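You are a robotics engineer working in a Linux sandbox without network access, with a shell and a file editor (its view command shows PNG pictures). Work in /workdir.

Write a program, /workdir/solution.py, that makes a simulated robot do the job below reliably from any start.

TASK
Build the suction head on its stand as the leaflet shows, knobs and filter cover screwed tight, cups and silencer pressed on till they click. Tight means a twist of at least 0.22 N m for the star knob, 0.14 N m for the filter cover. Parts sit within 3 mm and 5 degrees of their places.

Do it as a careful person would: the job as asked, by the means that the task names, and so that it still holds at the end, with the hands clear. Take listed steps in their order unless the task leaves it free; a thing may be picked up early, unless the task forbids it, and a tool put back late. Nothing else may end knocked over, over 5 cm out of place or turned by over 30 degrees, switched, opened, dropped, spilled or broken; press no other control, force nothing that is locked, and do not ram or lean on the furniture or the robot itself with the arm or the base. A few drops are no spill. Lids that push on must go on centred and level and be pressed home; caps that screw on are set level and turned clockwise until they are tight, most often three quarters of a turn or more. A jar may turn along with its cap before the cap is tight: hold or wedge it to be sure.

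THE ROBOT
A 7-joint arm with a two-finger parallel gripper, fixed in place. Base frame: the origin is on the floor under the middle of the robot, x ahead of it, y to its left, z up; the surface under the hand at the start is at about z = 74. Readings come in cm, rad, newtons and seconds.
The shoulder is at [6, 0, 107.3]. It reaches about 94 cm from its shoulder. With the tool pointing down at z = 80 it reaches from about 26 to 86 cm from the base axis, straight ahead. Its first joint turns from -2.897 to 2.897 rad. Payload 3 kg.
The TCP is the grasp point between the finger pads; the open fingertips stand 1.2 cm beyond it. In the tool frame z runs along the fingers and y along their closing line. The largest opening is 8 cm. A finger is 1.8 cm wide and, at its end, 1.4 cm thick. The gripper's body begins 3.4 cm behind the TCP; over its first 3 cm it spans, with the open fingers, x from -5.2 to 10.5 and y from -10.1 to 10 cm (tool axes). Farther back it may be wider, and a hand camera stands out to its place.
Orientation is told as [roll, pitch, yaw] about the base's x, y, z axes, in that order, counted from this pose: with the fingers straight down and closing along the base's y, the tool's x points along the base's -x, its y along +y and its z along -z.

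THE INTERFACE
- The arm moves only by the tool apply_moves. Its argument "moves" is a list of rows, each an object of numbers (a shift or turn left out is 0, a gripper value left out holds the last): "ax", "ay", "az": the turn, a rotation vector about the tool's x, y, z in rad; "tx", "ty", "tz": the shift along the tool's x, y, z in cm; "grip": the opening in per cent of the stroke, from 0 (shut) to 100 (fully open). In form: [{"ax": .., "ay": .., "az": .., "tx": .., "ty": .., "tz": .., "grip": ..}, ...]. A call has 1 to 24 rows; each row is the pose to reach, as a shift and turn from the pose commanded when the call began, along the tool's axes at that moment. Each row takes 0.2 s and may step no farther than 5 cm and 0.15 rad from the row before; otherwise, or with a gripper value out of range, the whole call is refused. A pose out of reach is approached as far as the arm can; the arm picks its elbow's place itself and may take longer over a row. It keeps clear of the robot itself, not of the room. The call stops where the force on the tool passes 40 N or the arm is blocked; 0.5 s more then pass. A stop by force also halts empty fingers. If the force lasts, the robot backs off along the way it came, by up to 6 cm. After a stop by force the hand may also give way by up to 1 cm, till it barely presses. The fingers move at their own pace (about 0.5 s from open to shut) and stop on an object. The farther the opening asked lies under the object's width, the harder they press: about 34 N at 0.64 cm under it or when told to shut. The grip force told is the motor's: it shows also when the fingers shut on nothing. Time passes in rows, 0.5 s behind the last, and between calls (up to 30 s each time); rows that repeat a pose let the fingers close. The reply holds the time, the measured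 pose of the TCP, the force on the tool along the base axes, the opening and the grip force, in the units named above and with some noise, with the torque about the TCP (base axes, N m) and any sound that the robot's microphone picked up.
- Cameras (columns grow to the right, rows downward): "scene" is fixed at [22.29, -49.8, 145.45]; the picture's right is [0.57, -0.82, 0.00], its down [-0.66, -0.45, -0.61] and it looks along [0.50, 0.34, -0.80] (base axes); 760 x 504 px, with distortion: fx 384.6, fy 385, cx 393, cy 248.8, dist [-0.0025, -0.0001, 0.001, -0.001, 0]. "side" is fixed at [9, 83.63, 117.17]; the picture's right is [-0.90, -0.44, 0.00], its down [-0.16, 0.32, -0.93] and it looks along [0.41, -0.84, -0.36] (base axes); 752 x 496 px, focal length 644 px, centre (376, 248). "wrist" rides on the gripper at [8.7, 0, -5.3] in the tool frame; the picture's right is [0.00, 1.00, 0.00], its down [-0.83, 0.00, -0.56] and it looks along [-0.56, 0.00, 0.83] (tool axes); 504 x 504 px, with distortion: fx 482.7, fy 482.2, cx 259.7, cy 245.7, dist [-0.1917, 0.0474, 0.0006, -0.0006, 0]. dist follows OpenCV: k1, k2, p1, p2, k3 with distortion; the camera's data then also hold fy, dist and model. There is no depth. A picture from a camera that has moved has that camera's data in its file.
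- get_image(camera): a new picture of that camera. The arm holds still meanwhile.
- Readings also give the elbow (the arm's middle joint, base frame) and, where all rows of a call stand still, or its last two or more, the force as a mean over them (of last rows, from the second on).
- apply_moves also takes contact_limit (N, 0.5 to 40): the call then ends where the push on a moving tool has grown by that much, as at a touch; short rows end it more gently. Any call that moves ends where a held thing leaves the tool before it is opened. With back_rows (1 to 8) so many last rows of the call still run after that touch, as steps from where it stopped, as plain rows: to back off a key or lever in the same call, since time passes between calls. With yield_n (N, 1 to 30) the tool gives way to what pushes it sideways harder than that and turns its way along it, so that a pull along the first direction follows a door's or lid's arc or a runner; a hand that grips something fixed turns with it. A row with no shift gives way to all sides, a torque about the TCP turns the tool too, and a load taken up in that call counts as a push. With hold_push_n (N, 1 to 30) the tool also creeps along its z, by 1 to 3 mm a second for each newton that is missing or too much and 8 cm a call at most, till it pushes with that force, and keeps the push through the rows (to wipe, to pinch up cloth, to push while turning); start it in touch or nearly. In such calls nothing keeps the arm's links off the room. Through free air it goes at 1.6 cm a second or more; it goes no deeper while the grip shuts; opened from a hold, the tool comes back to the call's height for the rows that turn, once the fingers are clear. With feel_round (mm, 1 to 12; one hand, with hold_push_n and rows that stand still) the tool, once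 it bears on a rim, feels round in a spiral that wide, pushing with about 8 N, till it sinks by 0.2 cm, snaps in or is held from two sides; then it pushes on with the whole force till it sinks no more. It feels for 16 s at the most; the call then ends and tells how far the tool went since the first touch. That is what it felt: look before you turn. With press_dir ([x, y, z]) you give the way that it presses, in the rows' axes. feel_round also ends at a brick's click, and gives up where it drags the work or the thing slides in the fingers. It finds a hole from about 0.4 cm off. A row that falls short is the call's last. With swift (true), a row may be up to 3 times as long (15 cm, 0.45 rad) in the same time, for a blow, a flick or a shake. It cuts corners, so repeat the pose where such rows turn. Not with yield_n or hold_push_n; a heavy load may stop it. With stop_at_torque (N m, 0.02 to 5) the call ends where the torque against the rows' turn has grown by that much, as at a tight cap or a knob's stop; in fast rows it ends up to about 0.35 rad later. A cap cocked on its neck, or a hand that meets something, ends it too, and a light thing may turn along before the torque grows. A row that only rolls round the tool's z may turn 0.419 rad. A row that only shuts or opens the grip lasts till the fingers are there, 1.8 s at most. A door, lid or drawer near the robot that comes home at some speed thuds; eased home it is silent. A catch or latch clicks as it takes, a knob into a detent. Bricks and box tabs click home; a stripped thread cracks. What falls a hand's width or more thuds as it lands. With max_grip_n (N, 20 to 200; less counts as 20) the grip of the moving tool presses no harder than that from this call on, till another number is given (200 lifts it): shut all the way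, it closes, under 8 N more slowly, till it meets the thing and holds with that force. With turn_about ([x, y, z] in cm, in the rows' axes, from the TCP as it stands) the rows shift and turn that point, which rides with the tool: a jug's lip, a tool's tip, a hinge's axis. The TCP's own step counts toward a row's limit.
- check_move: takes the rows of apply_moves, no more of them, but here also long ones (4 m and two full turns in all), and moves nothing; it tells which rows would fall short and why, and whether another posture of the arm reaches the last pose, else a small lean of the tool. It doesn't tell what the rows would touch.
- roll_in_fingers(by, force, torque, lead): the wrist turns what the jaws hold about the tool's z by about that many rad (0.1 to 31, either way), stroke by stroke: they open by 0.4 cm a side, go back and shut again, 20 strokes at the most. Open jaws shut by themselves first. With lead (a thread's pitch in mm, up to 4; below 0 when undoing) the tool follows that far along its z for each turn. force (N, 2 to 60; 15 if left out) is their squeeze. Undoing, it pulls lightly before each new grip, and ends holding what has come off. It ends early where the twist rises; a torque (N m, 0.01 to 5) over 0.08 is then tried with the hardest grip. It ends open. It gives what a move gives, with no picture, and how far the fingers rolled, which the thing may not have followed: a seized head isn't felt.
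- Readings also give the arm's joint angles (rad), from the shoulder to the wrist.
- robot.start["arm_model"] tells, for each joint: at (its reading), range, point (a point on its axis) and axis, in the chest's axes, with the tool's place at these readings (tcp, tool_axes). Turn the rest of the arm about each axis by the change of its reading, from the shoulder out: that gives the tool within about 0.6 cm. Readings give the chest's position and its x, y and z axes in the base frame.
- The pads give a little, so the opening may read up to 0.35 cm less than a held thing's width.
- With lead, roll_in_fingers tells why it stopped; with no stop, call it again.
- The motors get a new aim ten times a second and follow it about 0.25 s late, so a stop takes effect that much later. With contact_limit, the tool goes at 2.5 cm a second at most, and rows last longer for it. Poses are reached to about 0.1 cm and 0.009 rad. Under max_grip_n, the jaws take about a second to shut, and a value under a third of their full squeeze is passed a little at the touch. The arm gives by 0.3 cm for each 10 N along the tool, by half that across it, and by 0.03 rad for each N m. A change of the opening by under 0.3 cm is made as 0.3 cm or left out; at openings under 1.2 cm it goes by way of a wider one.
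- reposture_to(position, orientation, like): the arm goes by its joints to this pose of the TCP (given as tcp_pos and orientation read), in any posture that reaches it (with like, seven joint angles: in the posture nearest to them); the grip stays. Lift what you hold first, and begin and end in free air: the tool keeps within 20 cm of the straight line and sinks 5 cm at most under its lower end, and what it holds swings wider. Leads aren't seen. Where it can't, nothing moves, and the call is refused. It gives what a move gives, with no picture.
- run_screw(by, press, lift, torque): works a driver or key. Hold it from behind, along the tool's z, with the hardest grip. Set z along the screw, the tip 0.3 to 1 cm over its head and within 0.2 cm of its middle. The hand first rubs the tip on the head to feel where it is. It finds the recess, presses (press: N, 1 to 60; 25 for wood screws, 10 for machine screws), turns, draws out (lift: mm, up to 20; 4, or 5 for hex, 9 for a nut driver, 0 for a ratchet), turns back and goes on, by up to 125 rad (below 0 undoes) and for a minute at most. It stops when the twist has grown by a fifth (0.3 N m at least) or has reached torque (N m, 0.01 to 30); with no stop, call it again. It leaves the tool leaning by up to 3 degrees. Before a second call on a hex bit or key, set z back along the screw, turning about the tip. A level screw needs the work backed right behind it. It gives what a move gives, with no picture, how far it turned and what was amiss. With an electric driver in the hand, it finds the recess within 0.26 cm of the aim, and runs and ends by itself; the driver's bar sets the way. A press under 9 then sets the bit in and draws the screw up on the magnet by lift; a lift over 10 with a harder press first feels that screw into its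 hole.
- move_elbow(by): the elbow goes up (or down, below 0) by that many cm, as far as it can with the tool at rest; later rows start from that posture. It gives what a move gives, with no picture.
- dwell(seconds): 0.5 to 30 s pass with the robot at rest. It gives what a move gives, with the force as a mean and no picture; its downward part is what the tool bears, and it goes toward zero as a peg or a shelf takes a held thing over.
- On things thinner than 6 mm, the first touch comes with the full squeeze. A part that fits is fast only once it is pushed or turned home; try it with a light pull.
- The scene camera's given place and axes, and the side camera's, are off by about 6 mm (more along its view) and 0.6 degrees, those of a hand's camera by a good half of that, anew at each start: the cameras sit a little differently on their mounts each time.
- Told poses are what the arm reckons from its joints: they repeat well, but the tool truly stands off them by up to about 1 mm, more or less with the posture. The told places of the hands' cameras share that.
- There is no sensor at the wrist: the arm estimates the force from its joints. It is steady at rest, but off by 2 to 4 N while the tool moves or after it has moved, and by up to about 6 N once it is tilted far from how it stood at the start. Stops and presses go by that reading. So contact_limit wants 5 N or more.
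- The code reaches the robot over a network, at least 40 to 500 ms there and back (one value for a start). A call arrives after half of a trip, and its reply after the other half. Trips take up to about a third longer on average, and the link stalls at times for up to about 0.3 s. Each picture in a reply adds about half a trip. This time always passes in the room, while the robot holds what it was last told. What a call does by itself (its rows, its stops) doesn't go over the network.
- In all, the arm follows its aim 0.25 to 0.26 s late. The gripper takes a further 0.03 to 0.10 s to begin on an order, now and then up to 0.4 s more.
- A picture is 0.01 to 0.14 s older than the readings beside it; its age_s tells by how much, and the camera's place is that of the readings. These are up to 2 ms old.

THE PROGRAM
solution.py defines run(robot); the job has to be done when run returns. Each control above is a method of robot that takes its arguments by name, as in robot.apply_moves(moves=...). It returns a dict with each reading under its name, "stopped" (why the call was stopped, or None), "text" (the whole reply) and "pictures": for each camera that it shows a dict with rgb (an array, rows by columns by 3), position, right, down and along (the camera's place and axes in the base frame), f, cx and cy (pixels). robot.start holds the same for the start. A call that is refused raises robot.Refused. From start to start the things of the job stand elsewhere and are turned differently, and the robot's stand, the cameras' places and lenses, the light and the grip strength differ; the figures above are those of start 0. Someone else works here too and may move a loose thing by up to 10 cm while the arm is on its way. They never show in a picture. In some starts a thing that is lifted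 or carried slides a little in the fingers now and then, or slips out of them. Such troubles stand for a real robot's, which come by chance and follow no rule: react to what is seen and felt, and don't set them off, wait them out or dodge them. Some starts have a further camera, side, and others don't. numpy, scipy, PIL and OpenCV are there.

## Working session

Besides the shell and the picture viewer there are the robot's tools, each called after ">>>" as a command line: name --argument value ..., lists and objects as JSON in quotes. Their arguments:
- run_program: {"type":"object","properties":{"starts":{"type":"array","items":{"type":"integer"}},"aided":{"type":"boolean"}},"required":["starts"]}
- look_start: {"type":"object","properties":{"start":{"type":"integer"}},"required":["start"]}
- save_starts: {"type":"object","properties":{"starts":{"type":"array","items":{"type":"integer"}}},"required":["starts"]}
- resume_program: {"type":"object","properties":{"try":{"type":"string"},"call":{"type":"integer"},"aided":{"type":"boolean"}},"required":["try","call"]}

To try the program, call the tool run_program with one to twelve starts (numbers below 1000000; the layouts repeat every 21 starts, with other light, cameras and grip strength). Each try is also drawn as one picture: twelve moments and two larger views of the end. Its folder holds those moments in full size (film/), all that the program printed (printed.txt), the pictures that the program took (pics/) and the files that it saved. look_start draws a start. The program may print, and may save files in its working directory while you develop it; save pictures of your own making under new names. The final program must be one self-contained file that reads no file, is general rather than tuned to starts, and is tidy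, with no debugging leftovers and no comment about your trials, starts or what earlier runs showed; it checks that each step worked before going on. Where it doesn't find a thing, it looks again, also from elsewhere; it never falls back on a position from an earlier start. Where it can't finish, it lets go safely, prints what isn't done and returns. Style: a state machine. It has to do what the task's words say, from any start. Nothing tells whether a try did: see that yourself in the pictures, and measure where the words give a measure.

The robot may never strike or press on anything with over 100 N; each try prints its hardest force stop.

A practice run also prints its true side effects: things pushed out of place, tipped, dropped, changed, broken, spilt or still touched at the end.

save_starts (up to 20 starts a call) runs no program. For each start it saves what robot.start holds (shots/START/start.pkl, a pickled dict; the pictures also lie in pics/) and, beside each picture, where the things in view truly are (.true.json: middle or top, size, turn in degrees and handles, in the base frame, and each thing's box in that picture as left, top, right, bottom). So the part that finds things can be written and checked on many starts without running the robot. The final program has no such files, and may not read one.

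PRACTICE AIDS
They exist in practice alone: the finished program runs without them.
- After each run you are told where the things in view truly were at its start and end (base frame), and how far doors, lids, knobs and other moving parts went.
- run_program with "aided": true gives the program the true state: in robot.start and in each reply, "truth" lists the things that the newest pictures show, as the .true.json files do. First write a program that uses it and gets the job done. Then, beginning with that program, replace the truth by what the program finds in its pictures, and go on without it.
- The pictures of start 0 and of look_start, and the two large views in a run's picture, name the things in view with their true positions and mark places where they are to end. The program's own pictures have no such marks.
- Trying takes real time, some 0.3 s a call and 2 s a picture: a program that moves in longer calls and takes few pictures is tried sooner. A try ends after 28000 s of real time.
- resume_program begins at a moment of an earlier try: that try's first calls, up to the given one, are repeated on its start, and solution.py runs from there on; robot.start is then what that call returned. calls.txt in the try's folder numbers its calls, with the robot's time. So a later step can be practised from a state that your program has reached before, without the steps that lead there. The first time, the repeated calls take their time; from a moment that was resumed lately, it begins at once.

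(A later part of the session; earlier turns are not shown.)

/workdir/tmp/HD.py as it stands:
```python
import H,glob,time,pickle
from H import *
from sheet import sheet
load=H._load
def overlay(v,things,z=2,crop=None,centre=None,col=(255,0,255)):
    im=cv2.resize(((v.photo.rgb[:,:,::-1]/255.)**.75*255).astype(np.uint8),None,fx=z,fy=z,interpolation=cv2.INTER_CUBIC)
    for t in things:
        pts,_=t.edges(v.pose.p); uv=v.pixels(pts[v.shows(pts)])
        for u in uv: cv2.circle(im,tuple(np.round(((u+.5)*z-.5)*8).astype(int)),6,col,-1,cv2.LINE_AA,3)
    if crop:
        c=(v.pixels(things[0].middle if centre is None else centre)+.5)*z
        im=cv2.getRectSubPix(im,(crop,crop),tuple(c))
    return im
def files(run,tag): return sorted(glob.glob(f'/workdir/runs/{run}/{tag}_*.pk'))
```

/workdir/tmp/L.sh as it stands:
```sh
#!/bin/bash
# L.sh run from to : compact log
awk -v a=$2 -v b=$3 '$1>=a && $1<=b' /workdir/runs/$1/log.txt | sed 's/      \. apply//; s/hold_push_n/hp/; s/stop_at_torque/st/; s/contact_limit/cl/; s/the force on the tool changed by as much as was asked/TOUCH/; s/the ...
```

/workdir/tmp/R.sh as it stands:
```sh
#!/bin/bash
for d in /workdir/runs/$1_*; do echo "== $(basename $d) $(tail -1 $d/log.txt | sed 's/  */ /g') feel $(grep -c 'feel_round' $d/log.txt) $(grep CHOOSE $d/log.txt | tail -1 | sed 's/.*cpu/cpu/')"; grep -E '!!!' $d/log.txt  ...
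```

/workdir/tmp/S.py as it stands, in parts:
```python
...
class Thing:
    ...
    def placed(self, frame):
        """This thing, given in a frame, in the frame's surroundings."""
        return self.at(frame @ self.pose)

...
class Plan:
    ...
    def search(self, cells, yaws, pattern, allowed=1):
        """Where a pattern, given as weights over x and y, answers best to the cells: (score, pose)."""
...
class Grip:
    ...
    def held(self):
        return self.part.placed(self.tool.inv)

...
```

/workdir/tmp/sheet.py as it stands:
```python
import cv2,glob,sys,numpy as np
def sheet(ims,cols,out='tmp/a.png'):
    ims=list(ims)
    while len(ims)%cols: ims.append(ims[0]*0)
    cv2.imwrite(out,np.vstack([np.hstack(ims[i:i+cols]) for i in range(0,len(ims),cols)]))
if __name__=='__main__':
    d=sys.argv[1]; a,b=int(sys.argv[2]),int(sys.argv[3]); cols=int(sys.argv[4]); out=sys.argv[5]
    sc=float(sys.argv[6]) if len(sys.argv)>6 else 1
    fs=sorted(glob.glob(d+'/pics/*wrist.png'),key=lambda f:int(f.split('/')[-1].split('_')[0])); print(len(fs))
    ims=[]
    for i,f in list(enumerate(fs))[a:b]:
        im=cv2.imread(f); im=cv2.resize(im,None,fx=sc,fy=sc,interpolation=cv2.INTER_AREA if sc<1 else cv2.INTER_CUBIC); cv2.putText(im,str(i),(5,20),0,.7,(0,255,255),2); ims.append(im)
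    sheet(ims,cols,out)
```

```bash
cd /workdir; tmp/R.sh 018; tmp/L.sh 018_start10 190 215 q; n=$(grep -n "SCREW" runs/018_start9/log.txt | sed -n 3p | cut -d: -f2 | awk '{print $1}'); echo $n; tmp/L.sh 018_start9 $((n-10)) $((n+40))
```

```text
== 018_start10  feel 1 cpu 154 mem 551
 212 489.2 !!! screw Refused('row 1 steps farther than a row can; nothing moved') Traceback (most recent call last):
 213 492.9 !!! study AttributeError("'float' object has no attribute 'astype'") Traceback (most recent call last):
== 018_start13  460 1217.7 END 5 setbacks 3 turned [np.float64(19.0), 0.0, 0.0] feel 5 cpu 279 mem 659
 337 869.7 !!! release Setback('the cross arm is not in its place') 
 400 1032.7 !!! choose Setback('no cross arm is in sight and within reach') 
 460 1217.7 !!! choose Setback('no cross arm is in sight and within reach') 
== 018_start4  382 774.6 END 3 setbacks 3 turned [np.float64(19.0), 0.0, 0.0] feel 0 cpu 210 mem 601
 242 473.6 !!! park Setback('there is no clear way') 
 309 619.4 !!! park Setback('there is no clear way') 
 376 760.6 !!! park Setback('there is no clear way') 
== 018_start5  858 1787.9 END 20 setbacks 0 turned [np.float64(19.0), np.float64(38.5), np.float64(39.3)] feel 5 cpu 215 mem 550
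== 018_start7  887 1994.2 END 20 setbacks 2 turned [np.float64(19.1), np.float64(39.0), np.float64(38.5)] feel 6 cpu 270 mem 641
 76 215.3 !!! park Setback('there is no place to set the spring down') 
 148 397.3 !!! park Setback('there is no place to set the spring down') 
== 018_start9 1560 2005.9 END 6 setbacks 3 turned [np.float64(19.4), np.float64(63.5), 0.0] feel 0 cpu 183 mem 579
 606 965.0 !!! screw Setback('the star knob does not get tight') 
1099 1496.0 !!! screw Setback('the star knob does not get tight') 
1559 2004.3 !!! screw Refused('row 1 steps farther than a row can; nothing moved') Traceback (most recent call last):
 190 2 [65.99 8.55 85.05] F [ 0. 1. -2.] Mz 0.00 w 3.65 g 28 q [-0.3 0.5 0.5 2. -0.4 0.7 -2.5] 
 191 2 [65.99 8.56 85.05] F [ 0. 1. -3.] Mz -0.01 w 3.62 g 28 q [-0.3 0.5 0.5 2. -0.4 0.7 -2.5] 
 192 2 [65.99 8.56 85.05] F [-0. 0. -3.] Mz -0.10 w 3.62 g 28 q [-0.3 0.5 0.5 2. -0.4 0.7 -2.5] 
 193 2 [65.99 8.56 85.05] F [ 0. 0. -3.] Mz -0.02 w 3.62 g 28 q [-0.3 0.5 0.5 2. -0.4 0.7 -2.4] 
 194 2 [65.99 8.56 85.05] F [ 1. 1. -2.] Mz -0.19 w 3.62 g 27 q [-0.3 0.5 0.5 2. -0.4 0.7 -2.4] 
 195 2 [65.99 8.56 85.05] F [ 1. 1. -2.] Mz -0.22 w 3.62 g 28 q [-0.3 0.5 0.4 2. -0.4 0.7 -2.4] 
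 196 2 [65.99 8.56 85.05] F [ 1. 0. -1.] Mz -0.19 w 3.62 g 28 q [-0.3 0.5 0.4 2. -0.3 0.7 -2.3] 
 197 2 [65.99 8.56 85.05] F [ 1. 0. -1.] Mz -0.33 w 3.62 g 28 q [-0.3 0.5 0.4 2. -0.3 0.7 -2.3] 
 198 2 [65.99 8.56 85.04] F [ 1. 0. -2.] Mz -0.37 w 3.62 g 28 q [-0.3 0.5 0.4 2. -0.3 0.7 -2.3] 
 199 2 [65.99 8.56 85.04] F [ 1. 1. -1.] Mz -0.38 w 3.62 g 28 q [-0.3 0.5 0.4 2. -0.3 0.7 -2.2] 
 200 2 [65.99 8.56 85.04] F [ 0. 1. -1.] Mz -0.23 w 3.62 g 28 q [-0.3 0.5 0.4 2. -0.3 0.7 -2.2] 
 201 2 [65.99 8.56 85.04] F [ 1. 0. -1.] Mz -0.17 w 3.62 g 28 q [-0.3 0.5 0.4 2. -0.3 0.7 -2.2] 
 202 2 [65.99 8.57 85.04] F [ 1. -0. -1.] Mz -0.05 w 3.62 g 27 q [-0.3 0.5 0.4 2. -0.3 0.7 -2.1] 
 203 2 [65.99 8.57 85.04] F [ 1. -0. -2.] Mz -0.05 w 3.62 g 28 q [-0.2 0.5 0.4 2. -0.3 0.7 -2.1] 
 204 2 [66. 8.57 85.04] F [ 0. 0. -2.] Mz -0.20 w 3.62 g 28 q [-0.2 0.5 0.4 2. -0.3 0.7 -2.1] 
 205 2 [66. 8.57 85.04] F [ 1. 1. -2.] Mz -0.28 w 3.62 g 28 q [-0.2 0.5 0.4 2. -0.3 0.7 -2. ] 
 206 1 [66. 8.57 85.04] F [ 1. 0. -2.] Mz -0.30 w 4.73 g 0 q [-0.2 0.5 0.4 2. -0.3 0.7 -2. ] 
 207 3 [65.99 8.55 85. ] F [-1. 1. -2.] Mz -0.21 w 4.73 g 0 q [-0.4 0.6 0.5 2. -0.4 0.7 -2.8] 
 208 1 {'cl': 8.0} [66.05 8.55 84.91] F [ 0. 1. -2.] Mz -0.12 w 4.73 g 0 q [-0.4 0.6 0.5 2. -0.4 0.7 -2.8] 
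 209 1 [66.06 8.55 84.9 ] F [ 0. 0. -2.] Mz -0.07 w 3.58 g 28 q [-0.4 0.6 0.5 2. -0.4 0.7 -2.8] 
 210 23 {'hp': 4.0, 'st': 0.24000000000000002} [66.01 8.58 84.77] F [-3. -1. 2.] Mz -0.07 w 3.58 g 28 q [ 0.4 0.5 -0.3 2. 0.2 0.7 1.2] 
 211 1 [66.01 8.58 84.78] F [ 0. -1. -0.] Mz -0.05 w 4.68 g 0 q [ 0.4 0.5 -0.3 2. 0.2 0.7 1.2] 
 212 !!! screw Refused('row 1 steps farther than a row can; nothing moved') Traceback (most recent call last):
 212 RECOVER 
 213 14 [66.11 8.66 88.3 ] F [ 0. 0. -2.] Mz -0.12 w 4.68 g 0 q [ 1.3 1.6 -1.6 1.9 1.6 1.6 2.1] 
 213 SURVEY 
 213 CIRCLE_STAND 
 213 STUDY 
 213 seen_at filter cover 7.0 0.00
 213 seen_at filter cover 7.43 0.00
 213 !!! study AttributeError("'float' object has no attribute 'astype'") Traceback (most recent call last):
291
 281 5 [37.39 64.42 84.04] F [-0. -1. -2.] Mz 0.00 w 3.34 g 32 
 281 CARRY 
 282 18 [43.4 50.84 88.77] F [ 1. -0. -1.] Mz -0.13 w 3.34 g 32 
 282 ALIGN 
 283 in_hand 0.61 star knob foot [-0.01 0.02 2.49] change [0. 0.02 0. ] [-0. -0. 0.] true-est [0.01 0.03 0.09] tilt 0
 284 1 [43.4 50.75 88.78] F [ 1. 0. -1.] Mz -0.18 w 3.34 g 33 
 284 target [43.46 50.9 82.93] vs stand [-0.01 -9.44 8.92]
 284 INSERT 
 285 11 {'cl': 6.0} [43.37 50.75 87.22] F [-2. -1. 2.] Mz -0.04 w 3.34 g 32 
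 286 5 {'cl': 6.0} [43.41 50.91 86.59] F [-1. 0. -0.] Mz -0.18 w 3.34 g 32 
 287 4 {'cl': 6.0} [43.56 50.88 86.03] F [0. 1. 1.] Mz -0.31 w 3.34 g 32 
 288 6 {'cl': 6.0} [43.5 50.92 85.44] F [-0. 1. 0.] Mz -0.08 w 3.33 g 33 row 6: TOUCH
 288 foot-target [0.03 0.04 0.03]
 288 RELEASE 
 289 1 [43.44 50.82 85.43] F [-0. 1. 1.] Mz -0.22 w 4.33 g 0 
 290 3 [43.42 50.8 88.83] F [-2. 0. -1.] Mz -0.08 w 4.33 g 0 
 291 seen_at star knob 8.92 0.76
 291 CHOOSE cpu 132 mem 506
 291 SCREW 
 292 24 [43.38 50.82 93.98] F [1. 0. 1.] Mz -0.10 w 4.33 g 0 
 293 4 [43.41 50.8 90.28] F [-1. 1. -1.] Mz -0.12 w 4.33 g 0 
 294 10 {'cl': 8.0} [43.51 50.9 85.7 ] F [-0. 0. 1.] Mz -0.10 w 4.33 g 0 
 295 1 [43.46 50.95 85.71] F [-2. 2. 0.] Mz -0.05 w 3.37 g 32 
 296 23 {'hp': 4.0, 'st': 0.32} [43.55 50.97 85.65] F [-3. 2. 5.] Mz -0.12 w 3.35 g 32 
 297 1 [43.55 50.96 85.65] F [-1. 2. 2.] Mz -0.16 w 4.36 g 0 
 298 13 [43.54 50.92 85.45] F [-2. -1. -1.] Mz -0.18 w 4.36 g 0 
 299 1 {'cl': 8.0} [43.55 50.9 85.65] F [-0. 0. -1.] Mz -0.18 w 4.36 g 0 
 300 1 [43.48 50.97 85.65] F [-3. 2. -1.] Mz -0.15 w 3.30 g 32 
 301 23 {'hp': 4.0, 'st': 0.32} [43.52 50.99 85.56] F [-2. -0. 3.] Mz -0.11 w 3.30 g 33 
 302 1 [43.52 50.98 85.56] F [-1. -1. -2.] Mz -0.20 w 4.30 g 0 
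 303 13 [43.55 50.88 85.38] F [ 1. -0. -0.] Mz -0.14 w 4.30 g 0 
 304 1 {'cl': 8.0} [43.46 50.92 85.5 ] F [-0. -1. -0.] Mz -0.16 w 4.30 g 0 
 305 1 [43.46 50.93 85.53] F [ 0. -1. -0.] Mz -0.11 w 3.38 g 32 
 306 23 {'hp': 4.0, 'st': 0.32} [43.55 50.94 85.44] F [ 2. -0. 3.] Mz -0.27 w 3.38 g 32 
 307 1 [43.55 50.93 85.43] F [-0. 0. -1.] Mz -0.31 w 4.38 g 0 
 308 13 [43.52 50.94 85.33] F [-1. 0. -0.] Mz -0.27 w 4.38 g 0 
 309 1 {'cl': 8.0} [43.53 50.93 85.41] F [-0. 0. -1.] Mz -0.25 w 4.38 g 0 
 310 1 [43.5 50.96 85.41] F [ 0. 0. -1.] Mz -0.23 w 3.32 g 32 
 311 23 {'hp': 4.0, 'st': 0.32} [43.53 50.96 85.34] F [-0. 2. 3.] Mz -0.20 w 3.32 g 32 
 312 1 [43.53 50.96 85.33] F [-0. -0. -1.] Mz -0.23 w 4.31 g 0 
 313 13 [43.49 50.92 85.23] F [-1. 0. -1.] Mz -0.16 w 4.31 g 0 
 314 1 {'cl': 8.0} [43.54 50.9 85.37] F [-0. -0. -0.] Mz -0.20 w 4.31 g 0 
 315 1 [43.49 50.95 85.38] F [-2. 1. -0.] Mz -0.23 w 3.35 g 32 
 316 23 {'hp': 4.0, 'st': 0.32} [43.54 50.96 85.3 ] F [-1. 4. 3.] Mz -0.05 w 3.35 g 32 
 317 1 [43.57 50.88 85.05] F [-0. 0. 0.] Mz -0.24 w 4.35 g 0 
 318 13 [43.55 50.85 85.13] F [-1. 1. -0.] Mz -0.18 w 4.35 g 0 
 319 1 {'cl': 8.0} [43.47 51. 85.31] F [-0. 0. 1.] Mz -0.33 w 4.35 g 0 
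 320 1 [43.49 50.96 85.29] F [-0. 0. 0.] Mz -0.21 w 3.35 g 32 
 321 23 {'hp': 4.0, 'st': 0.32} [43.5 50.96 85.22] F [-1. -2. 3.] Mz -0.20 w 3.35 g 32 
 322 1 [43.5 50.96 85.22] F [ 0. 0. -0.] Mz -0.20 w 4.35 g 0 
 323 13 [43.45 50.98 85.03] F [-2. 0. -1.] Mz -0.12 w 4.35 g 0 
 324 1 {'cl': 8.0} [43.59 50.93 85.15] F [-0. 0. -2.] Mz -0.26 w 4.35 g 0 
 325 1 [43.52 50.97 85.18] F [-1. 5. -2.] Mz -0.26 w 3.31 g 32 
 326 23 {'hp': 4.0, 'st': 0.32} [43.47 50.97 85.08] F [-2. 2. 3.] Mz -0.22 w 3.31 g 32 
 327 1 [43.47 50.97 85.08] F [ 1. -0. -0.] Mz -0.24 w 4.31 g 0 
 328 13 [43.58 50.86 84.96] F [-0. 1. 0.] Mz -0.20 w 4.31 g 0 
 329 1 {'cl': 8.0} [43.48 50.9 85.16] F [ 1. 0. -1.] Mz -0.22 w 4.31 g 0 
 330 1 [43.5 51.01 85.15] F [-0. 1. 0.] Mz -0.03 w 3.38 g 32 
 331 23 {'hp': 4.0, 'st': 0.32} [43.47 50.97 85.04] F [-2. -3. 6.] Mz -0.12 w 3.38 g 32 
```

```bash
cd /workdir; tmp/L.sh 018_start9 336 385 | grep -v " 1 [{\[]"; echo; tmp/L.sh 018_start9 385 606 | grep  "TORQUE\|'hp'" | head -12; tmp/L.sh 018_start9 1552 1560 q;  tmp/L.sh 018_start10 160 190 q | grep -v " 1 [{\[]"
```

```text
 336 23 {'hp': 4.0, 'st': 0.32} [43.52 51. 84.93] F [ 0. -1. 1.] Mz -0.37 w 3.31 g 32 row 15: TORQUE
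 337 2 [43.52 51. 84.93] F [0. 0. 0.] Mz 0.04 w 3.31 g 32 
 338 2 [43.52 51. 84.93] F [-1. -1. 1.] Mz 0.32 w 3.31 g 32 
 339 2 [43.52 51. 84.93] F [-0. 0. 0.] Mz 0.09 w 3.31 g 32 
 340 2 [43.52 51. 84.93] F [-1. 1. -1.] Mz 0.11 w 3.31 g 32 
 341 2 [43.52 51. 84.93] F [ 1. 0. -0.] Mz 0.02 w 3.31 g 33 
 342 2 [43.52 51. 84.92] F [ 2. -1. 0.] Mz 0.00 w 3.31 g 32 
 343 2 [43.52 51. 84.92] F [ 0. -2. 0.] Mz -0.33 w 3.31 g 32 
 344 2 [43.52 51. 84.92] F [-1. -1. -0.] Mz 0.35 w 3.31 g 32 
 345 2 [43.52 51. 84.91] F [ 1. -0. -0.] Mz 0.27 w 3.31 g 33 
 346 2 [43.52 51. 84.91] F [ 0. -1. -1.] Mz 0.36 w 3.32 g 32 
 347 2 [43.52 50.99 84.9 ] F [ 1. 0. -1.] Mz 0.40 w 3.32 g 32 
 348 2 [43.52 50.99 84.9 ] F [-1. 0. -1.] Mz 0.31 w 3.32 g 32 
 349 2 [43.52 50.99 84.89] F [-0. -0. 0.] Mz 0.34 w 3.33 g 32 
 350 2 [43.52 50.99 84.89] F [-1. -1. 0.] Mz 0.16 w 3.34 g 32 
 351 2 [43.51 50.98 84.9 ] F [ 0. 1. -2.] Mz 0.19 w 3.35 g 33 
 352 2 [43.51 50.98 84.91] F [-0. 0. -1.] Mz 0.30 w 3.35 g 32 
 354 10 [43.55 50.91 85.03] F [ 0. 0. -1.] Mz -0.16 w 4.36 g 0 
 357 23 {'hp': 4.0, 'st': 0.32} [43.48 50.96 84.9 ] F [0. 2. 0.] Mz -0.15 w 3.32 g 32 row 2: TORQUE
 358 2 [43.48 50.96 84.89] F [ 0. -1. 0.] Mz 0.32 w 3.33 g 32 
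 359 2 [43.47 50.95 84.9 ] F [ 0. -0. -0.] Mz 0.30 w 3.33 g 32 
 360 2 [43.46 50.95 84.9 ] F [-1. 1. -0.] Mz 0.36 w 3.35 g 32 
 361 2 [43.45 50.94 84.91] F [-0. -0. 0.] Mz 0.02 w 3.35 g 32 
 362 2 [43.44 50.94 84.91] F [ 0. 1. -0.] Mz 0.37 w 3.37 g 32 
 363 2 [43.44 50.94 84.9 ] F [-0. 2. -1.] Mz 0.24 w 3.39 g 32 
 364 2 [43.43 50.93 84.9 ] F [-1. 1. 1.] Mz 0.31 w 3.39 g 32 
 365 2 [43.42 50.93 84.91] F [-2. 1. -1.] Mz 0.00 w 3.38 g 32 
 366 2 [43.4 50.92 84.91] F [-1. 1. -0.] Mz 0.14 w 3.35 g 32 
 367 2 [43.45 50.95 84.91] F [-1. 2. -1.] Mz -0.04 w 3.35 g 32 
 368 2 [43.46 50.95 84.91] F [-2. 1. -1.] Mz -0.04 w 3.33 g 32 
 369 2 [43.45 50.95 84.92] F [-0. 1. -2.] Mz -0.16 w 3.32 g 32 
 370 2 [43.43 50.95 84.92] F [-0. -0. -1.] Mz -0.05 w 3.31 g 32 
 371 2 [43.42 50.95 84.92] F [ 0. -0. -1.] Mz 0.19 w 3.30 g 31 
 372 2 [43.45 50.96 84.91] F [-1. 1. -1.] Mz 0.18 w 3.30 g 31 
 373 2 [43.44 50.96 84.91] F [ 0. -1. -2.] Mz 0.28 w 3.31 g 32 
 375 2 [43.52 50.95 84.99] F [-1. -1. -1.] Mz -0.09 w 4.31 g 0 
 378 23 {'hp': 4.0, 'st': 0.32} [43.47 50.94 84.94] F [-2. 0. 2.] Mz -0.17 w 3.31 g 32 row 2: TORQUE
 379 2 [43.46 50.94 84.94] F [-1. -1. 2.] Mz 0.33 w 3.31 g 32 
 380 2 [43.46 50.93 84.94] F [-1. -1. 1.] Mz 0.38 w 3.32 g 32 
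 381 2 [43.46 50.94 84.93] F [-0. 1. 0.] Mz 0.31 w 3.33 g 32 
 382 2 [43.47 50.95 84.93] F [-1. 2. -0.] Mz 0.26 w 3.35 g 32 
 383 2 [43.48 50.96 84.95] F [ 0. 2. -2.] Mz 0.41 w 3.35 g 31 
 384 2 [43.45 50.95 84.95] F [-1. -0. 0.] Mz 0.07 w 3.37 g 32 
 385 2 [43.47 50.96 84.95] F [ 1. 0. -0.] Mz 0.01 w 3.38 g 33 

 399 23 {'hp': 4.0, 'st': 0.32} [43.45 50.93 84.83] F [-0. 0. 0.] Mz -0.03 w 3.30 g 32 row 2: TORQUE
 420 23 {'hp': 4.0, 'st': 0.32} [43.51 51. 84.89] F [-1. 1. -0.] Mz -0.58 w 3.30 g 32 row 2: TORQUE
 441 23 {'hp': 4.0, 'st': 0.32} [43.53 50.99 84.91] F [ 1. 1. -1.] Mz -0.35 w 3.30 g 31 row 2: TORQUE
 462 23 {'hp': 4.0, 'st': 0.32} [43.51 50.98 84.84] F [-1. 2. 1.] Mz 0.00 w 3.31 g 31 row 3: TORQUE
 483 23 {'hp': 4.0, 'st': 0.32} [43.51 50.97 84.86] F [-2. 2. 0.] Mz -0.17 w 3.32 g 32 row 2: TORQUE
 504 23 {'hp': 4.0, 'st': 0.32} [43.55 51. 84.82] F [0. 1. 0.] Mz -0.13 w 3.32 g 32 row 3: TORQUE
 525 23 {'hp': 4.0, 'st': 0.32} [43.52 51. 84.84] F [-0. 0. 0.] Mz -0.16 w 3.30 g 32 row 3: TORQUE
 546 23 {'hp': 4.0, 'st': 0.32} [43.5 50.98 84.77] F [-0. 4. 0.] Mz -0.62 w 3.37 g 32 row 2: TORQUE
 567 23 {'hp': 4.0, 'st': 0.32} [43.54 51.01 84.73] F [ 0. 4. -0.] Mz -0.48 w 3.35 g 32 row 2: TORQUE
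 588 23 {'hp': 4.0, 'st': 0.32} [43.57 51.03 84.78] F [-0. 3. -0.] Mz -0.36 w 3.38 g 32 row 2: TORQUE
1552 1998.4 [43.51 50.97 84.74] F [-2. -3. 0.] Mz -0.17 w 3.34 g 33 q [ 1.2 0.6 -0.3 1.9 0.2 0.7 -2.7] 
1553 1999.4 [43.55 50.98 84.75] F [-2. -1. -1.] Mz -0.14 w 3.32 g 32 q [ 1.2 0.6 -0.3 1.9 0.2 0.7 -2.7] 
1554 2000.4 [43.55 50.98 84.75] F [-2. -1. 0.] Mz -0.18 w 3.31 g 31 q [ 1.2 0.6 -0.3 1.9 0.2 0.7 -2.6] 
1555 2001.4 [43.54 50.98 84.75] F [-2. 1. -1.] Mz 0.04 w 3.30 g 32 q [ 1.2 0.6 -0.3 1.9 0.2 0.7 -2.6] 
1556 2002.3 [43.54 50.97 84.75] F [-0. 0. -1.] Mz 0.38 w 3.30 g 32 q [ 1.2 0.6 -0.3 1.9 0.2 0.7 -2.6] 
1557 2003.3 [43.53 50.97 84.75] F [-0. 0. -1.] Mz 0.32 w 3.31 g 32 q [ 1.2 0.6 -0.3 1.9 0.2 0.7 -2.5] 
1558 2004.3 [43.52 50.98 84.75] F [-0. -0. -1.] Mz -0.34 w 4.31 g 0 q [ 1.2 0.6 -0.3 1.9 0.2 0.7 -2.5] 
1559 2004.3 screw Refused('row 1 steps farther than a row can; nothing moved') Traceback (most recent call last):
1559 2004.3 
1560 2005.9 [43.4 50.83 89.37] F [ 0. -1. -1.] Mz -0.32 w 4.31 g 0 q [ 1.1 0.5 -0.2 1.9 0.1 0.8 -3.1] 
1560 2005.9 6 setbacks 3 turned [np.float64(19.4), np.float64(63.5), 0.0]
 160 seen_at filter element 7.8 0.38
 160 CHOOSE cpu 153 mem 551
 160 >> filter cover [ 57.89 -45.66 76.17] t0 to seat yaw/lean [-0.76 -0. ] open 5.3
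 160 APPROACH 
 161 17 [ 57.93 -45.65 84.94] F [-0. -0. -1.] Mz -0.26 w 5.28 g 0 q [-0.5 0.7 -0.3 1.6 0.2 0.8 -0.1] 
 162 relocated 0.59 filter cover [ 57.88 -45.66 76.17] t0 moved [-0.01 -0. 0. ] 
 162 GRASP 
 164 8 {'cl': 7.0} [ 57.93 -45.65 80.98] F [ 1. -0. -1.] Mz 0.05 w 5.28 g 0 q [-0.5 0.8 -0.2 1.6 0.3 0.8 -0.1] 
 165 14 {'cl': 7.0} [ 57.87 -45.65 78.88] F [ 1. -0. -3.] Mz 0.00 w 5.28 g 0 q [-0.5 0.8 -0.2 1.6 0.3 0.7 -0.1] 
 166 11 {'cl': 7.0} [ 57.93 -45.68 77.48] F [ 0. 1. -2.] Mz -0.19 w 5.28 g 0 q [-0.5 0.9 -0.2 1.6 0.3 0.7 -0.1] 
 169 5 [ 57.93 -45.64 84.91] F [ 0. -1. -2.] Mz -0.13 w 3.60 g 28 q [-0.5 0.7 -0.3 1.6 0.2 0.8 -0.1] 
 169 CARRY 
 170 17 [66.06 8.57 91.29] F [ 1. 0. -2.] Mz -0.08 w 3.60 g 28 q [ 0.1 0.4 0. 2. -0. 0.8 0.1] 
 170 ALIGN 
 171 in_hand 0.55 filter cover foot [0.04 0.02 3.44] change [0. 0.02 0. ] [ 0. -0. 0.] 
 172 target [66.01 8.59 81.48] vs stand [-0.01 2.53 7.43]
 172 INSERT 
 173 11 {'cl': 6.0} [66.09 8.56 89.73] F [-0. 1. -2.] Mz 0.01 w 3.60 g 28 q [ 0.1 0.4 0. 2. -0. 0.7 0.1] 
 174 5 {'cl': 6.0} [66.08 8.55 89.07] F [-0. 1. -2.] Mz 0.03 w 3.60 g 28 q [ 0.1 0.4 0. 2. -0. 0.7 0.1] 
 175 4 {'cl': 6.0} [66.02 8.6 88.57] F [ 0. 1. -1.] Mz 0.06 w 3.60 g 28 q [ 0.1 0.4 0. 2. -0. 0.7 0.1] 
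 176 24 {'cl': 6.0} [66.09 8.57 84.96] F [-1. -0. -1.] Mz -0.07 w 3.58 g 27 q [ 0.1 0.5 0. 2. -0. 0.6 0.1] row 24: TOUCH
 176 foot-target [0.04 0. 0.04]
 176 RELEASE 
 178 5 [65.95 8.61 91.33] F [ 2. 0. -2.] Mz 0.02 w 4.68 g 0 q [ 0.1 0.4 0. 2. -0. 0.8 0.1] 
 179 seen_at filter cover 7.43 0.65
 179 CHOOSE cpu 154 mem 551
 179 SCREW 
 180 24 [65.96 8.58 89.75] F [-0. 0. -1.] Mz -0.11 w 4.68 g 0 q [-0.3 0.4 0.5 2. -0.3 0.8 -2.6] 
 181 3 [65.98 8.63 89.54] F [-1. -1. -0.] Mz 0.30 w 4.68 g 0 q [-0.4 0.5 0.5 2. -0.3 0.8 -2.8] 
 182 9 {'cl': 8.0} [65.98 8.5 85.18] F [-1. 0. 1.] Mz -0.16 w 4.68 g 0 q [-0.3 0.5 0.5 2. -0.4 0.7 -2.8] 
 184 23 {'hp': 4.0, 'st': 0.24000000000000002} [66.03 8.53 85.1 ] F [-2. 0. 5.] Mz -0.10 w 3.55 g 28 q [ 0.4 0.5 -0.3 2. 0.2 0.7 1.2] 
 186 13 [66.02 8.52 84.72] F [-1. -1. -2.] Mz -0.22 w 4.75 g 0 q [-0.4 0.6 0.5 2. -0.4 0.7 -2.8] 
 189 23 {'hp': 4.0, 'st': 0.24000000000000002} [65.99 8.55 85.05] F [ 0. 1. -1.] Mz -0.02 w 3.65 g 28 q [-0.3 0.6 0.5 2. -0.4 0.7 -2.6] row 3: TORQUE
 190 2 [65.99 8.55 85.05] F [ 0. 1. -2.] Mz 0.00 w 3.65 g 28 q [-0.3 0.5 0.5 2. -0.4 0.7 -2.5] 
```

```bash
cd /workdir; tmp/L.sh 018_start13 312 338; ls runs/018_start13/*.pk | tail -12; tmp/L.sh 018_start4 228 244 q | grep -v " 1 [{\[]"; tmp/L.sh 018_start7 64 77 | grep -v "^ *[0-9]* [0-9]"
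```

```text
 312 11 {'cl': 6.0} [52.36 20.52 89.39] F [ 0. 0. -2.] Mz -0.07 w 0.97 g 37 
 313 5 {'cl': 6.0} [52.48 20.52 88.62] F [ 1. 2. -2.] Mz 0.08 w 0.97 g 37 
 314 4 {'cl': 6.0} [52.44 20.51 88.15] F [ 0. 2. -3.] Mz 0.07 w 0.97 g 37 
 315 19 {'cl': 6.0} [52.4 20.5 86.53] F [ 1. 0. -2.] Mz 0.10 w 0.97 g 37 row 14: TOUCH
 316 3 {'hp': 8.0, 'feel_round': 4.0} [52.76 20.47 85.33] F [ 1. -0. -2.] Mz 0.05 w 0.97 g 37 row 3: it sank and bears again, or is held from two sides
 316 . feel z of: [1.745, -4.712] | the tool went since the first touch: [0.3, -0.01, -1.13] | chest position: [-0.01, 0.0, 107.3] | chest axes: [[1.0, 0.0, 0.0], [0.0, 1.0, 0.0], [0.0, 0.0, 1.0]] | stopped in row 3: it 
 317 5 {'cl': 8.0} [52.86 20.52 85.12] F [-1. -0. -2.] Mz -0.04 w 0.97 g 37 row 5: TOUCH
 318 4 [52.27 20.57 90.89] F [-0. 0. -3.] Mz -0.08 w 0.97 g 37 
 318 ALIGN 
 319 in_hand 0.21 cross arm foot [ 6.68 -0.65 4.37] change [ 0.08 -0.01 -0. ] [0. 0.03 0. ] true-est [-0.15 -0.62 2.09] tilt 17
 320 1 [52.23 20.55 91.06] F [-0. 1. -3.] Mz 0.12 w 0.97 g 37 
 320 target [45.93 20.51 81.06] vs stand [-0.09 9.48 7. ]
 320 INSERT 
 321 11 {'cl': 6.0} [52.3 20.58 89.64] F [ 0. -0. -3.] Mz 0.14 w 0.97 g 37 
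 322 5 {'cl': 6.0} [52.42 20.5 88.91] F [-1. -1. -1.] Mz 0.19 w 0.97 g 37 
 323 4 {'cl': 6.0} [52.39 20.51 88.32] F [-0. 0. -0.] Mz 0.11 w 0.97 g 37 
 324 19 {'cl': 6.0} [52.43 20.54 86.23] F [ 0. 1. -1.] Mz 0.01 w 0.97 g 37 row 17: TOUCH
 325 3 {'hp': 8.0, 'feel_round': 4.0} [52.69 20.57 85.24] F [ 1. 1. -0.] Mz -0.16 w 0.97 g 37 row 3: it sank and bears again, or is held from two sides
 325 . feel f: [1.745, -4.712] | the tool went since the first touch: [0.21, 0.0, -0.9] | chest position: [-0.0, 0.0, 107.3] | chest axes: [[1.0, 0.0, -0.0001], [0.0, 1.0, 0.0], [0.0001, 0.0, 1.0]] | stopped in row 3: it
 326 4 {'cl': 8.0} [52.83 20.57 85.07] F [ 1. -0. 7.] Mz 0.16 w 0.97 g 37 
 327 5 [52.51 20.55 91.07] F [ 0. 1. -2.] Mz -0.01 w 0.97 g 37 
 327 ALIGN 
 328 in_hand 0.23 cross arm foot [ 6.7 -0.61 4.37] change [ 0.01 0.04 -0. ] [-0. 0. -0.] true-est [-0.12 -0.73 2.23] tilt 17
 329 1 [52.48 20.44 91.07] F [ 0. 2. -3.] Mz -0.02 w 0.97 g 37 
 329 target [45.93 20.49 81.06] vs stand [-0.09 9.47 7. ]
 329 INSERT 
 330 11 {'cl': 6.0} [52.42 20.54 89.52] F [ 1. 1. -2.] Mz 0.04 w 0.97 g 36 
 331 5 {'cl': 6.0} [52.49 20.47 88.87] F [ 1. 2. -1.] Mz 0.02 w 0.97 g 37 
 332 4 {'cl': 6.0} [52.41 20.5 88.33] F [ 2. 1. -0.] Mz 0.11 w 0.97 g 37 
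 333 19 {'cl': 6.0} [52.44 20.54 86.02] F [ 0. 0. -2.] Mz -0.01 w 0.97 g 37 row 19: TOUCH
 334 3 {'hp': 8.0, 'feel_round': 4.0} [52.65 20.49 85.42] F [ 0. 1. -3.] Mz -0.01 w 0.97 g 38 row 3: it sank and bears again, or is held from two sides
 334 . feel [1.571, -4.887] | the tool went since the first touch: [0.14, -0.05, -0.53] | chest position: [0.01, 0.0, 107.3] | chest axes: [[1.0, 0.0, -0.0002], [0.0, 1.0, 0.0], [0.0002, 0.0, 1.0]] | stopped in row 3: it
 334 foot-target [ 0.04 -0.06 -0.07]
 334 RELEASE 
 335 1 [52.69 20.47 85.42] F [-1. 0. -0.] Mz 0.02 w 1.76 g 0 
 336 4 [52.37 20.49 91.12] F [ 0. 1. -1.] Mz -0.10 w 1.76 g 0 
 337 seen_at cross arm 7.0 0.18
 337 !!! release Setback('the cross arm is not in its place') 
 337 RECOVER 
 337 SURVEY 
 338 19 [ 29.8 -31.47 106.77] F [ 1. 1. -0.] Mz -0.05 w 7.96 g 0 
runs/018_start13/state_0238.pk
runs/018_start13/state_0257.pk
runs/018_start13/state_0262.pk
runs/018_start13/state_0281.pk
runs/018_start13/state_0400.pk
runs/018_start13/state_0460.pk
runs/018_start13/study_0056.pk
runs/018_start13/study_0065.pk
runs/018_start13/study_0383.pk
runs/018_start13/study_0400.pk
runs/018_start13/study_0447.pk
runs/018_start13/study_0460.pk
 228 2 [44.14 42.13 84.71] F [2. 1. 1.] Mz 0.68 w 3.56 g 27 q [ 0.5 0.4 0.3 2.1 -0.3 0.6 -0.7] 
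 229 2 [44.14 42.11 84.71] F [-1. 2. 2.] Mz 0.63 w 3.58 g 27 q [ 0.5 0.4 0.3 2.1 -0.2 0.6 -0.7] 
 230 2 [44.15 42.1 84.71] F [-0. 2. 1.] Mz 0.64 w 3.62 g 27 q [ 0.5 0.4 0.3 2.1 -0.2 0.6 -0.7] 
 231 CHECK_SCREW 
 232 4 [44.16 42.04 89.22] F [ 2. -0. -0.] Mz -0.14 w 4.72 g 0 q [ 0.5 0.3 0.4 2.2 -0.2 0.7 -0.7] 
 232 CHOOSE cpu 123 mem 527
 232 >> silencer [77.26 27.85 74.97] t90 to table 90 yaw/lean [0.35 0. ] open 3.2
 232 APPROACH 
 233 13 [76.66 27.71 82.93] F [ 1. -0. 0.] Mz 0.11 w 3.20 g 0 q [ 0.4 1. 0. 1.2 -0. 1. 0. ] 
 234 relocated 0.82 silencer [77.27 27.89 74.97] t90 moved [ 0. 0.04 -0. ] 
 234 GRASP 
 236 9 {'cl': 7.0} [76.74 27.74 78.89] F [ 2. -1. 0.] Mz -0.02 w 3.20 g 0 q [ 0.4 1. 0. 1.2 -0. 0.9 0. ] 
 237 14 {'cl': 7.0} [76.53 27.66 76.86] F [ 2. -0. 2.] Mz 0.03 w 3.20 g 0 q [ 0.4 1.1 0. 1.2 -0. 0.9 0. ] 
 238 11 {'cl': 7.0} [76.6 27.6 75.42] F [ 2. -1. 1.] Mz 0.17 w 3.20 g 0 q [ 0.4 1.1 0. 1.1 -0. 0.9 0. ] 
 241 5 [76.69 27.71 82.83] F [ 3. -0. 0.] Mz -0.13 w 1.66 g 27 q [ 0.4 1. 0. 1.2 -0. 1. 0. ] 
 241 PARK 
 242 in_hand 0.49 silencer foot [-1.9 0.02 0.43] change [0. 0.02 0. ] [ 0. -0. 0.] 
 242 !!! park Setback('there is no clear way') 
 242 RECOVER 
 243 4 [76.71 27.71 82.85] F [ 3. -1. 1.] Mz -0.14 w 1.66 g 27 q [ 0.4 1. 0. 1.2 -0. 1. 0. ] 
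 244 9 {'cl': 5.0} [76.74 27.73 78.93] F [0. 0. 2.] Mz 0.08 w 1.66 g 27 q [ 0.4 1. 0. 1.2 -0. 0.9 0. ] 
```

```bash
cd /workdir; tmp/L.sh 018_start13 281 312 ; cd tmp; cat > u3.py <<'E'
from HD import *
ims=[]
for f in files('018_start13','hand')[-3:]:
    (held,tool,view),truth=load(f); print(f)
    ims.append(overlay(view,[held.placed(tool)],z=1))
for f in files('018_start13','seen'):
    if f[-7:-3]=='0337':
        (part,views),truth=load(f); ims.append(overlay(views[0],[part],z=1))
sheet(ims,2,'/workdir/tmp/o.png')
E
python3 u3.py
```

```text
 281 seen_at cross arm 7.0 0.73
 281 relocated 0.77 cross arm [46.05 1.49 84.13] t0 moved [ 0.02 -0.04 0. ] true-est [-0.05 0.01 -0.03] tilt 0
 281 CHOOSE cpu 148 mem 515
 281 >> cross arm [ 59.3 -40.21 77.14] t0 to seat yaw/lean [-0.79 0. ] open 2.4
 281 APPROACH 
 282 15 [ 64.13 -44.51 85.91] F [ 1. 0. -1.] Mz 0.07 w 2.38 g 0 
 283 relocated 0.72 cross arm [ 59.27 -40.06 77.14] t0 moved [-0.03 0.14 0. ] true-est [-0.07 0.06 -0.04] tilt 0
 283 GRASP 
 284 1 [ 64.12 -44.33 85.94] F [ 2. 0. -1.] Mz 0.05 w 2.38 g 0 
 285 8 {'cl': 7.0} [ 64.12 -44.4 81.92] F [-1. 1. -1.] Mz 0.08 w 2.38 g 0 
 286 14 {'cl': 7.0} [ 64.14 -44.32 79.98] F [-0. -0. -0.] Mz 0.14 w 2.38 g 0 
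 287 11 {'cl': 7.0} [ 64.26 -44.33 78.44] F [-0. 0. -1.] Mz 0.05 w 2.38 g 0 
 288 1 [ 64.25 -44.32 78.44] F [-1. 1. -1.] Mz 0.00 w 0.97 g 37 
 289 1 [ 64.26 -44.36 78.61] F [-0. 0. -1.] Mz 0.01 w 0.97 g 37 
 290 5 [ 64.07 -44.36 85.94] F [-1. 2. -3.] Mz -0.07 w 0.97 g 37 
 290 CARRY 
 291 23 [52.48 20.53 90.79] F [-1. -0. -3.] Mz 0.09 w 0.97 g 37 
 291 ALIGN 
 292 in_hand 0.63 cross arm foot [ 6.56 -0.69 4.38] change [ 0.03 -0.15 -0. ] [ 0. 0.01 -0. ] true-est [-0.11 0.01 -0.11] tilt 0
 293 1 [52.42 20.37 90.81] F [-1. 0. -2.] Mz -0.14 w 0.97 g 37 
 293 target [45.94 20.25 81.06] vs stand [-0.08 9.22 7. ]
 293 INSERT 
 294 11 {'cl': 6.0} [52.46 20.31 89.32] F [ 0. 2. -2.] Mz 0.23 w 0.97 g 37 
 295 5 {'cl': 6.0} [52.43 20.39 88.58] F [ 1. 1. -2.] Mz 0.17 w 0.97 g 37 
 296 4 {'cl': 6.0} [52.47 20.41 88.06] F [ 2. -0. -2.] Mz -0.10 w 0.97 g 36 
 297 19 {'cl': 6.0} [52.49 20.42 87.87] F [ 0. -1. -1.] Mz 0.03 w 0.97 g 37 row 4: TOUCH
 298 3 {'hp': 8.0, 'feel_round': 4.0} [52.58 20.27 86.46] F [ 0. 2. -0.] Mz 0.04 w 0.97 g 36 row 3: it sank and bears again, or is held from two sides
 298 . feel z of: [1.745, -4.712] | the tool went since the first touch: [0.04, -0.17, -1.36] | chest position: [-0.01, 0.0, 107.3] | chest axes: [[1.0, 0.0, 0.0], [0.0, 1.0, 0.0], [0.0, 0.0, 1.0]] | stopped in row 3: it
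 299 13 {'cl': 8.0} [52.65 20.22 86.17] F [ 1. 2. -1.] Mz 0.08 w 0.97 g 37 row 6: TOUCH
 300 4 [52.45 20.48 90.83] F [ 0. 1. -4.] Mz 0.12 w 0.97 g 37 
 300 ALIGN 
 301 in_hand 0.33 cross arm foot [ 6.56 -0.65 4.38] change [-0. 0.04 -0. ] [-0. 0. -0.01] true-est [-0.1 -0.33 0.82] tilt 7
 302 1 [52.5 20.6 90.84] F [ 0. 1. -3.] Mz -0.02 w 0.97 g 37 
 302 target [45.97 20.53 81.06] vs stand [-0.05 9.5 7. ]
 302 INSERT 
 303 11 {'cl': 6.0} [52.51 20.62 89.33] F [ 1. 0. -2.] Mz 0.19 w 0.97 g 38 
 304 5 {'cl': 6.0} [52.45 20.59 88.63] F [ 0. 1. -2.] Mz -0.02 w 0.97 g 37 
 305 4 {'cl': 6.0} [52.57 20.65 88.09] F [-0. 1. -3.] Mz 0.20 w 0.97 g 37 
 306 19 {'cl': 6.0} [52.6 20.65 87.04] F [-2. 1. -2.] Mz 0.02 w 0.97 g 37 row 10: TOUCH
 307 3 {'hp': 8.0, 'feel_round': 4.0} [53.02 20.63 85.76] F [ 1. 0. -0.] Mz 0.03 w 0.97 g 37 row 3: it sank and bears again, or is held from two sides
 307 . feel z of: [1.745, -4.712] | the tool went since the first touch: [0.37, -0.02, -1.22] | chest position: [-0.01, 0.0, 107.3] | chest axes: [[1.0, 0.0, 0.0], [0.0, 1.0, 0.0], [0.0, 0.0, 1.0]] | stopped in row 3: it
 308 9 {'cl': 8.0} [53.06 20.66 85.37] F [ 2. 1. -1.] Mz 0.06 w 0.97 g 37 row 7: TOUCH
 309 4 [52.45 20.44 90.77] F [ 1. -1. -4.] Mz -0.24 w 0.97 g 37 
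 309 ALIGN 
 310 in_hand 0.21 cross arm foot [ 6.6 -0.64 4.37] change [ 0.05 0.01 -0. ] [0. 0.02 0. ] true-est [-0.21 -0.64 1.51] tilt 13
 311 1 [52.34 20.51 90.91] F [ 1. -0. -3.] Mz -0.13 w 0.97 g 37 
 311 target [45.91 20.5 81.06] vs stand [-0.11 9.47 7. ]
 311 INSERT 
 312 11 {'cl': 6.0} [52.36 20.52 89.39] F [ 0. 0. -2.] Mz -0.07 w 0.97 g 37 
/workdir/runs/018_start13/hand_0310.pk
/workdir/runs/018_start13/hand_0319.pk
/workdir/runs/018_start13/hand_0328.pk
```

View /workdir/tmp/o.png

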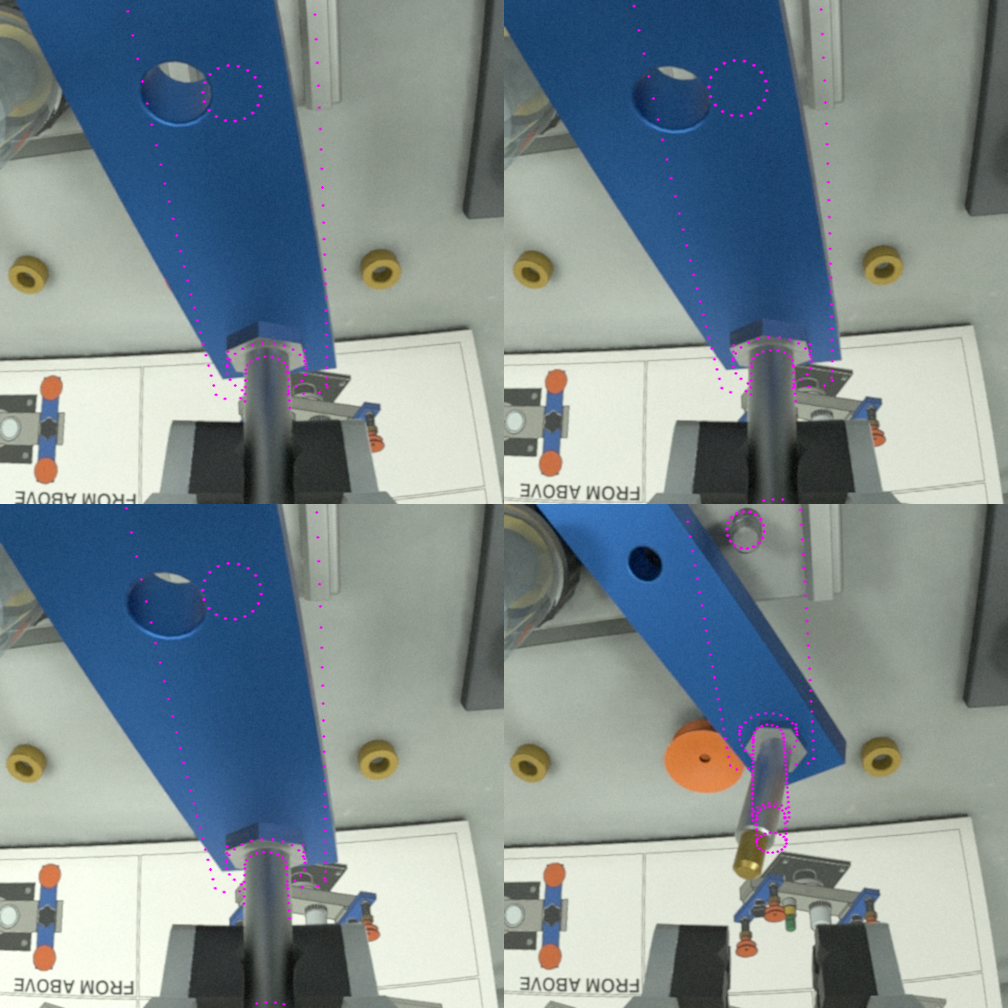

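```bash
cd /workdir/tmp; cat > u4.py <<'E'
import re,glob,sys,numpy as np,collections
np.set_printoptions(precision=2,suppress=True)
res=collections.defaultdict(list)
for f in sorted(glob.glob('/workdir/runs/'+sys.argv[1]+'_*/log.txt')):
    kind=None
    for l in open(f):
        if '>>' in l: kind=l.split('>> ')[1].split(' [')[0]
        m=re.search(r'vs stand \[(.*?)\]',l)
        if m:
            v=np.array(m.group(1).split(),float); feel=''
            nom=min([(0,-3.5),(0,2.5),(0,9.5),(0,-9.5)]+[(a,b) for a in (6.5,-6.5) for b in (9.5,-9.5)],key=lambda n:np.hypot(*(v[:2]-n)))
            d=v[:2]-nom; res[kind].append('%+.2f,%+.2f'%tuple(d))
        if 'feel_round' in l and 'apply' in l and kind: res[kind][-1]+='F'
for k,v in res.items(): print(k+':',' '.join(x.replace('0.','.') for x in v))
E
python3 u4.py '01[78]'
```

```text
ejector: -.02,-.01 -.01,-.01 -.01,+.01 -.02,+.00 -.06,-.03 -.01,+.06 -.04,-.01 -.01,-.02 +.00,+.04 +.00,-.02 +.00,-.05 -.03,+.07
filter element: +.03,+.02 +.03,+.06 +.04,+.02F -.02,+.00 -.00,+.02 +.01,-.03 -.01,-.02 -.04,+.05
filter cover: +.01,+.00 -.00,+.00 -.01,+.03 -.01,-.01 -.04,-.01 +.01,-.03 -.02,-.01 -.04,+.07
silencer: -.02,-.02 +.00,+.00 -.02,+.05 -.06,+.00 +.02,-.04 -.09,+.03
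cross arm: -.06,-.05 -.06,+.01F -.03,+.00 +.01,-.01 -.07,-.03 -.08,-.28F -.05,+.00F -.11,-.03F -.09,-.02F -.09,-.03F -.02,-.01 -.05,-.02 -.06,-.03 -.04,-.01 -.05,+.04 -.03,-.01
star knob: -.04,+.01 -.04,+.00 -.04,+.02 -.03,+.01F -.01,-.03 +.00,-.03 -.01,-.05 -.01,-.03 -.01,+.06
spring: +.00,-.06 +.03,-.07F +.03,-.06 +.02,-.09F +.07,+.10F +.07,+.00F +.06,-.01F +.07,+.00F +.07,+.02 +.11,-.02 +.09,-.03 +.01,+.00F +.00,+.04F +.04,-.04 +.04,-.04F +.03,+.09F +.00,+.01
collar: -.01,-.03 +.02,-.08F +.06,-.09 -.02,+.11 +.12,+.00F +.05,-.01 +.09,+.01 +.08,+.04F +.10,-.04 +.09,-.01 +.00,+.00 -.06,+.01 +.04,-.05 +.04,-.07 +.00,+.05 -.02,+.02
cup: +.02,-.07F -.03,-.06 +.05,-.09F +.03,+.09F +.07,-.05 +.06,+.02F +.08,-.02 +.06,-.01 +.15,-.01F +.06,-.02F -.01,+.01F -.02,+.01 +.06,-.05F +.05,-.07F +.00,+.06F +.01,+.01F
```

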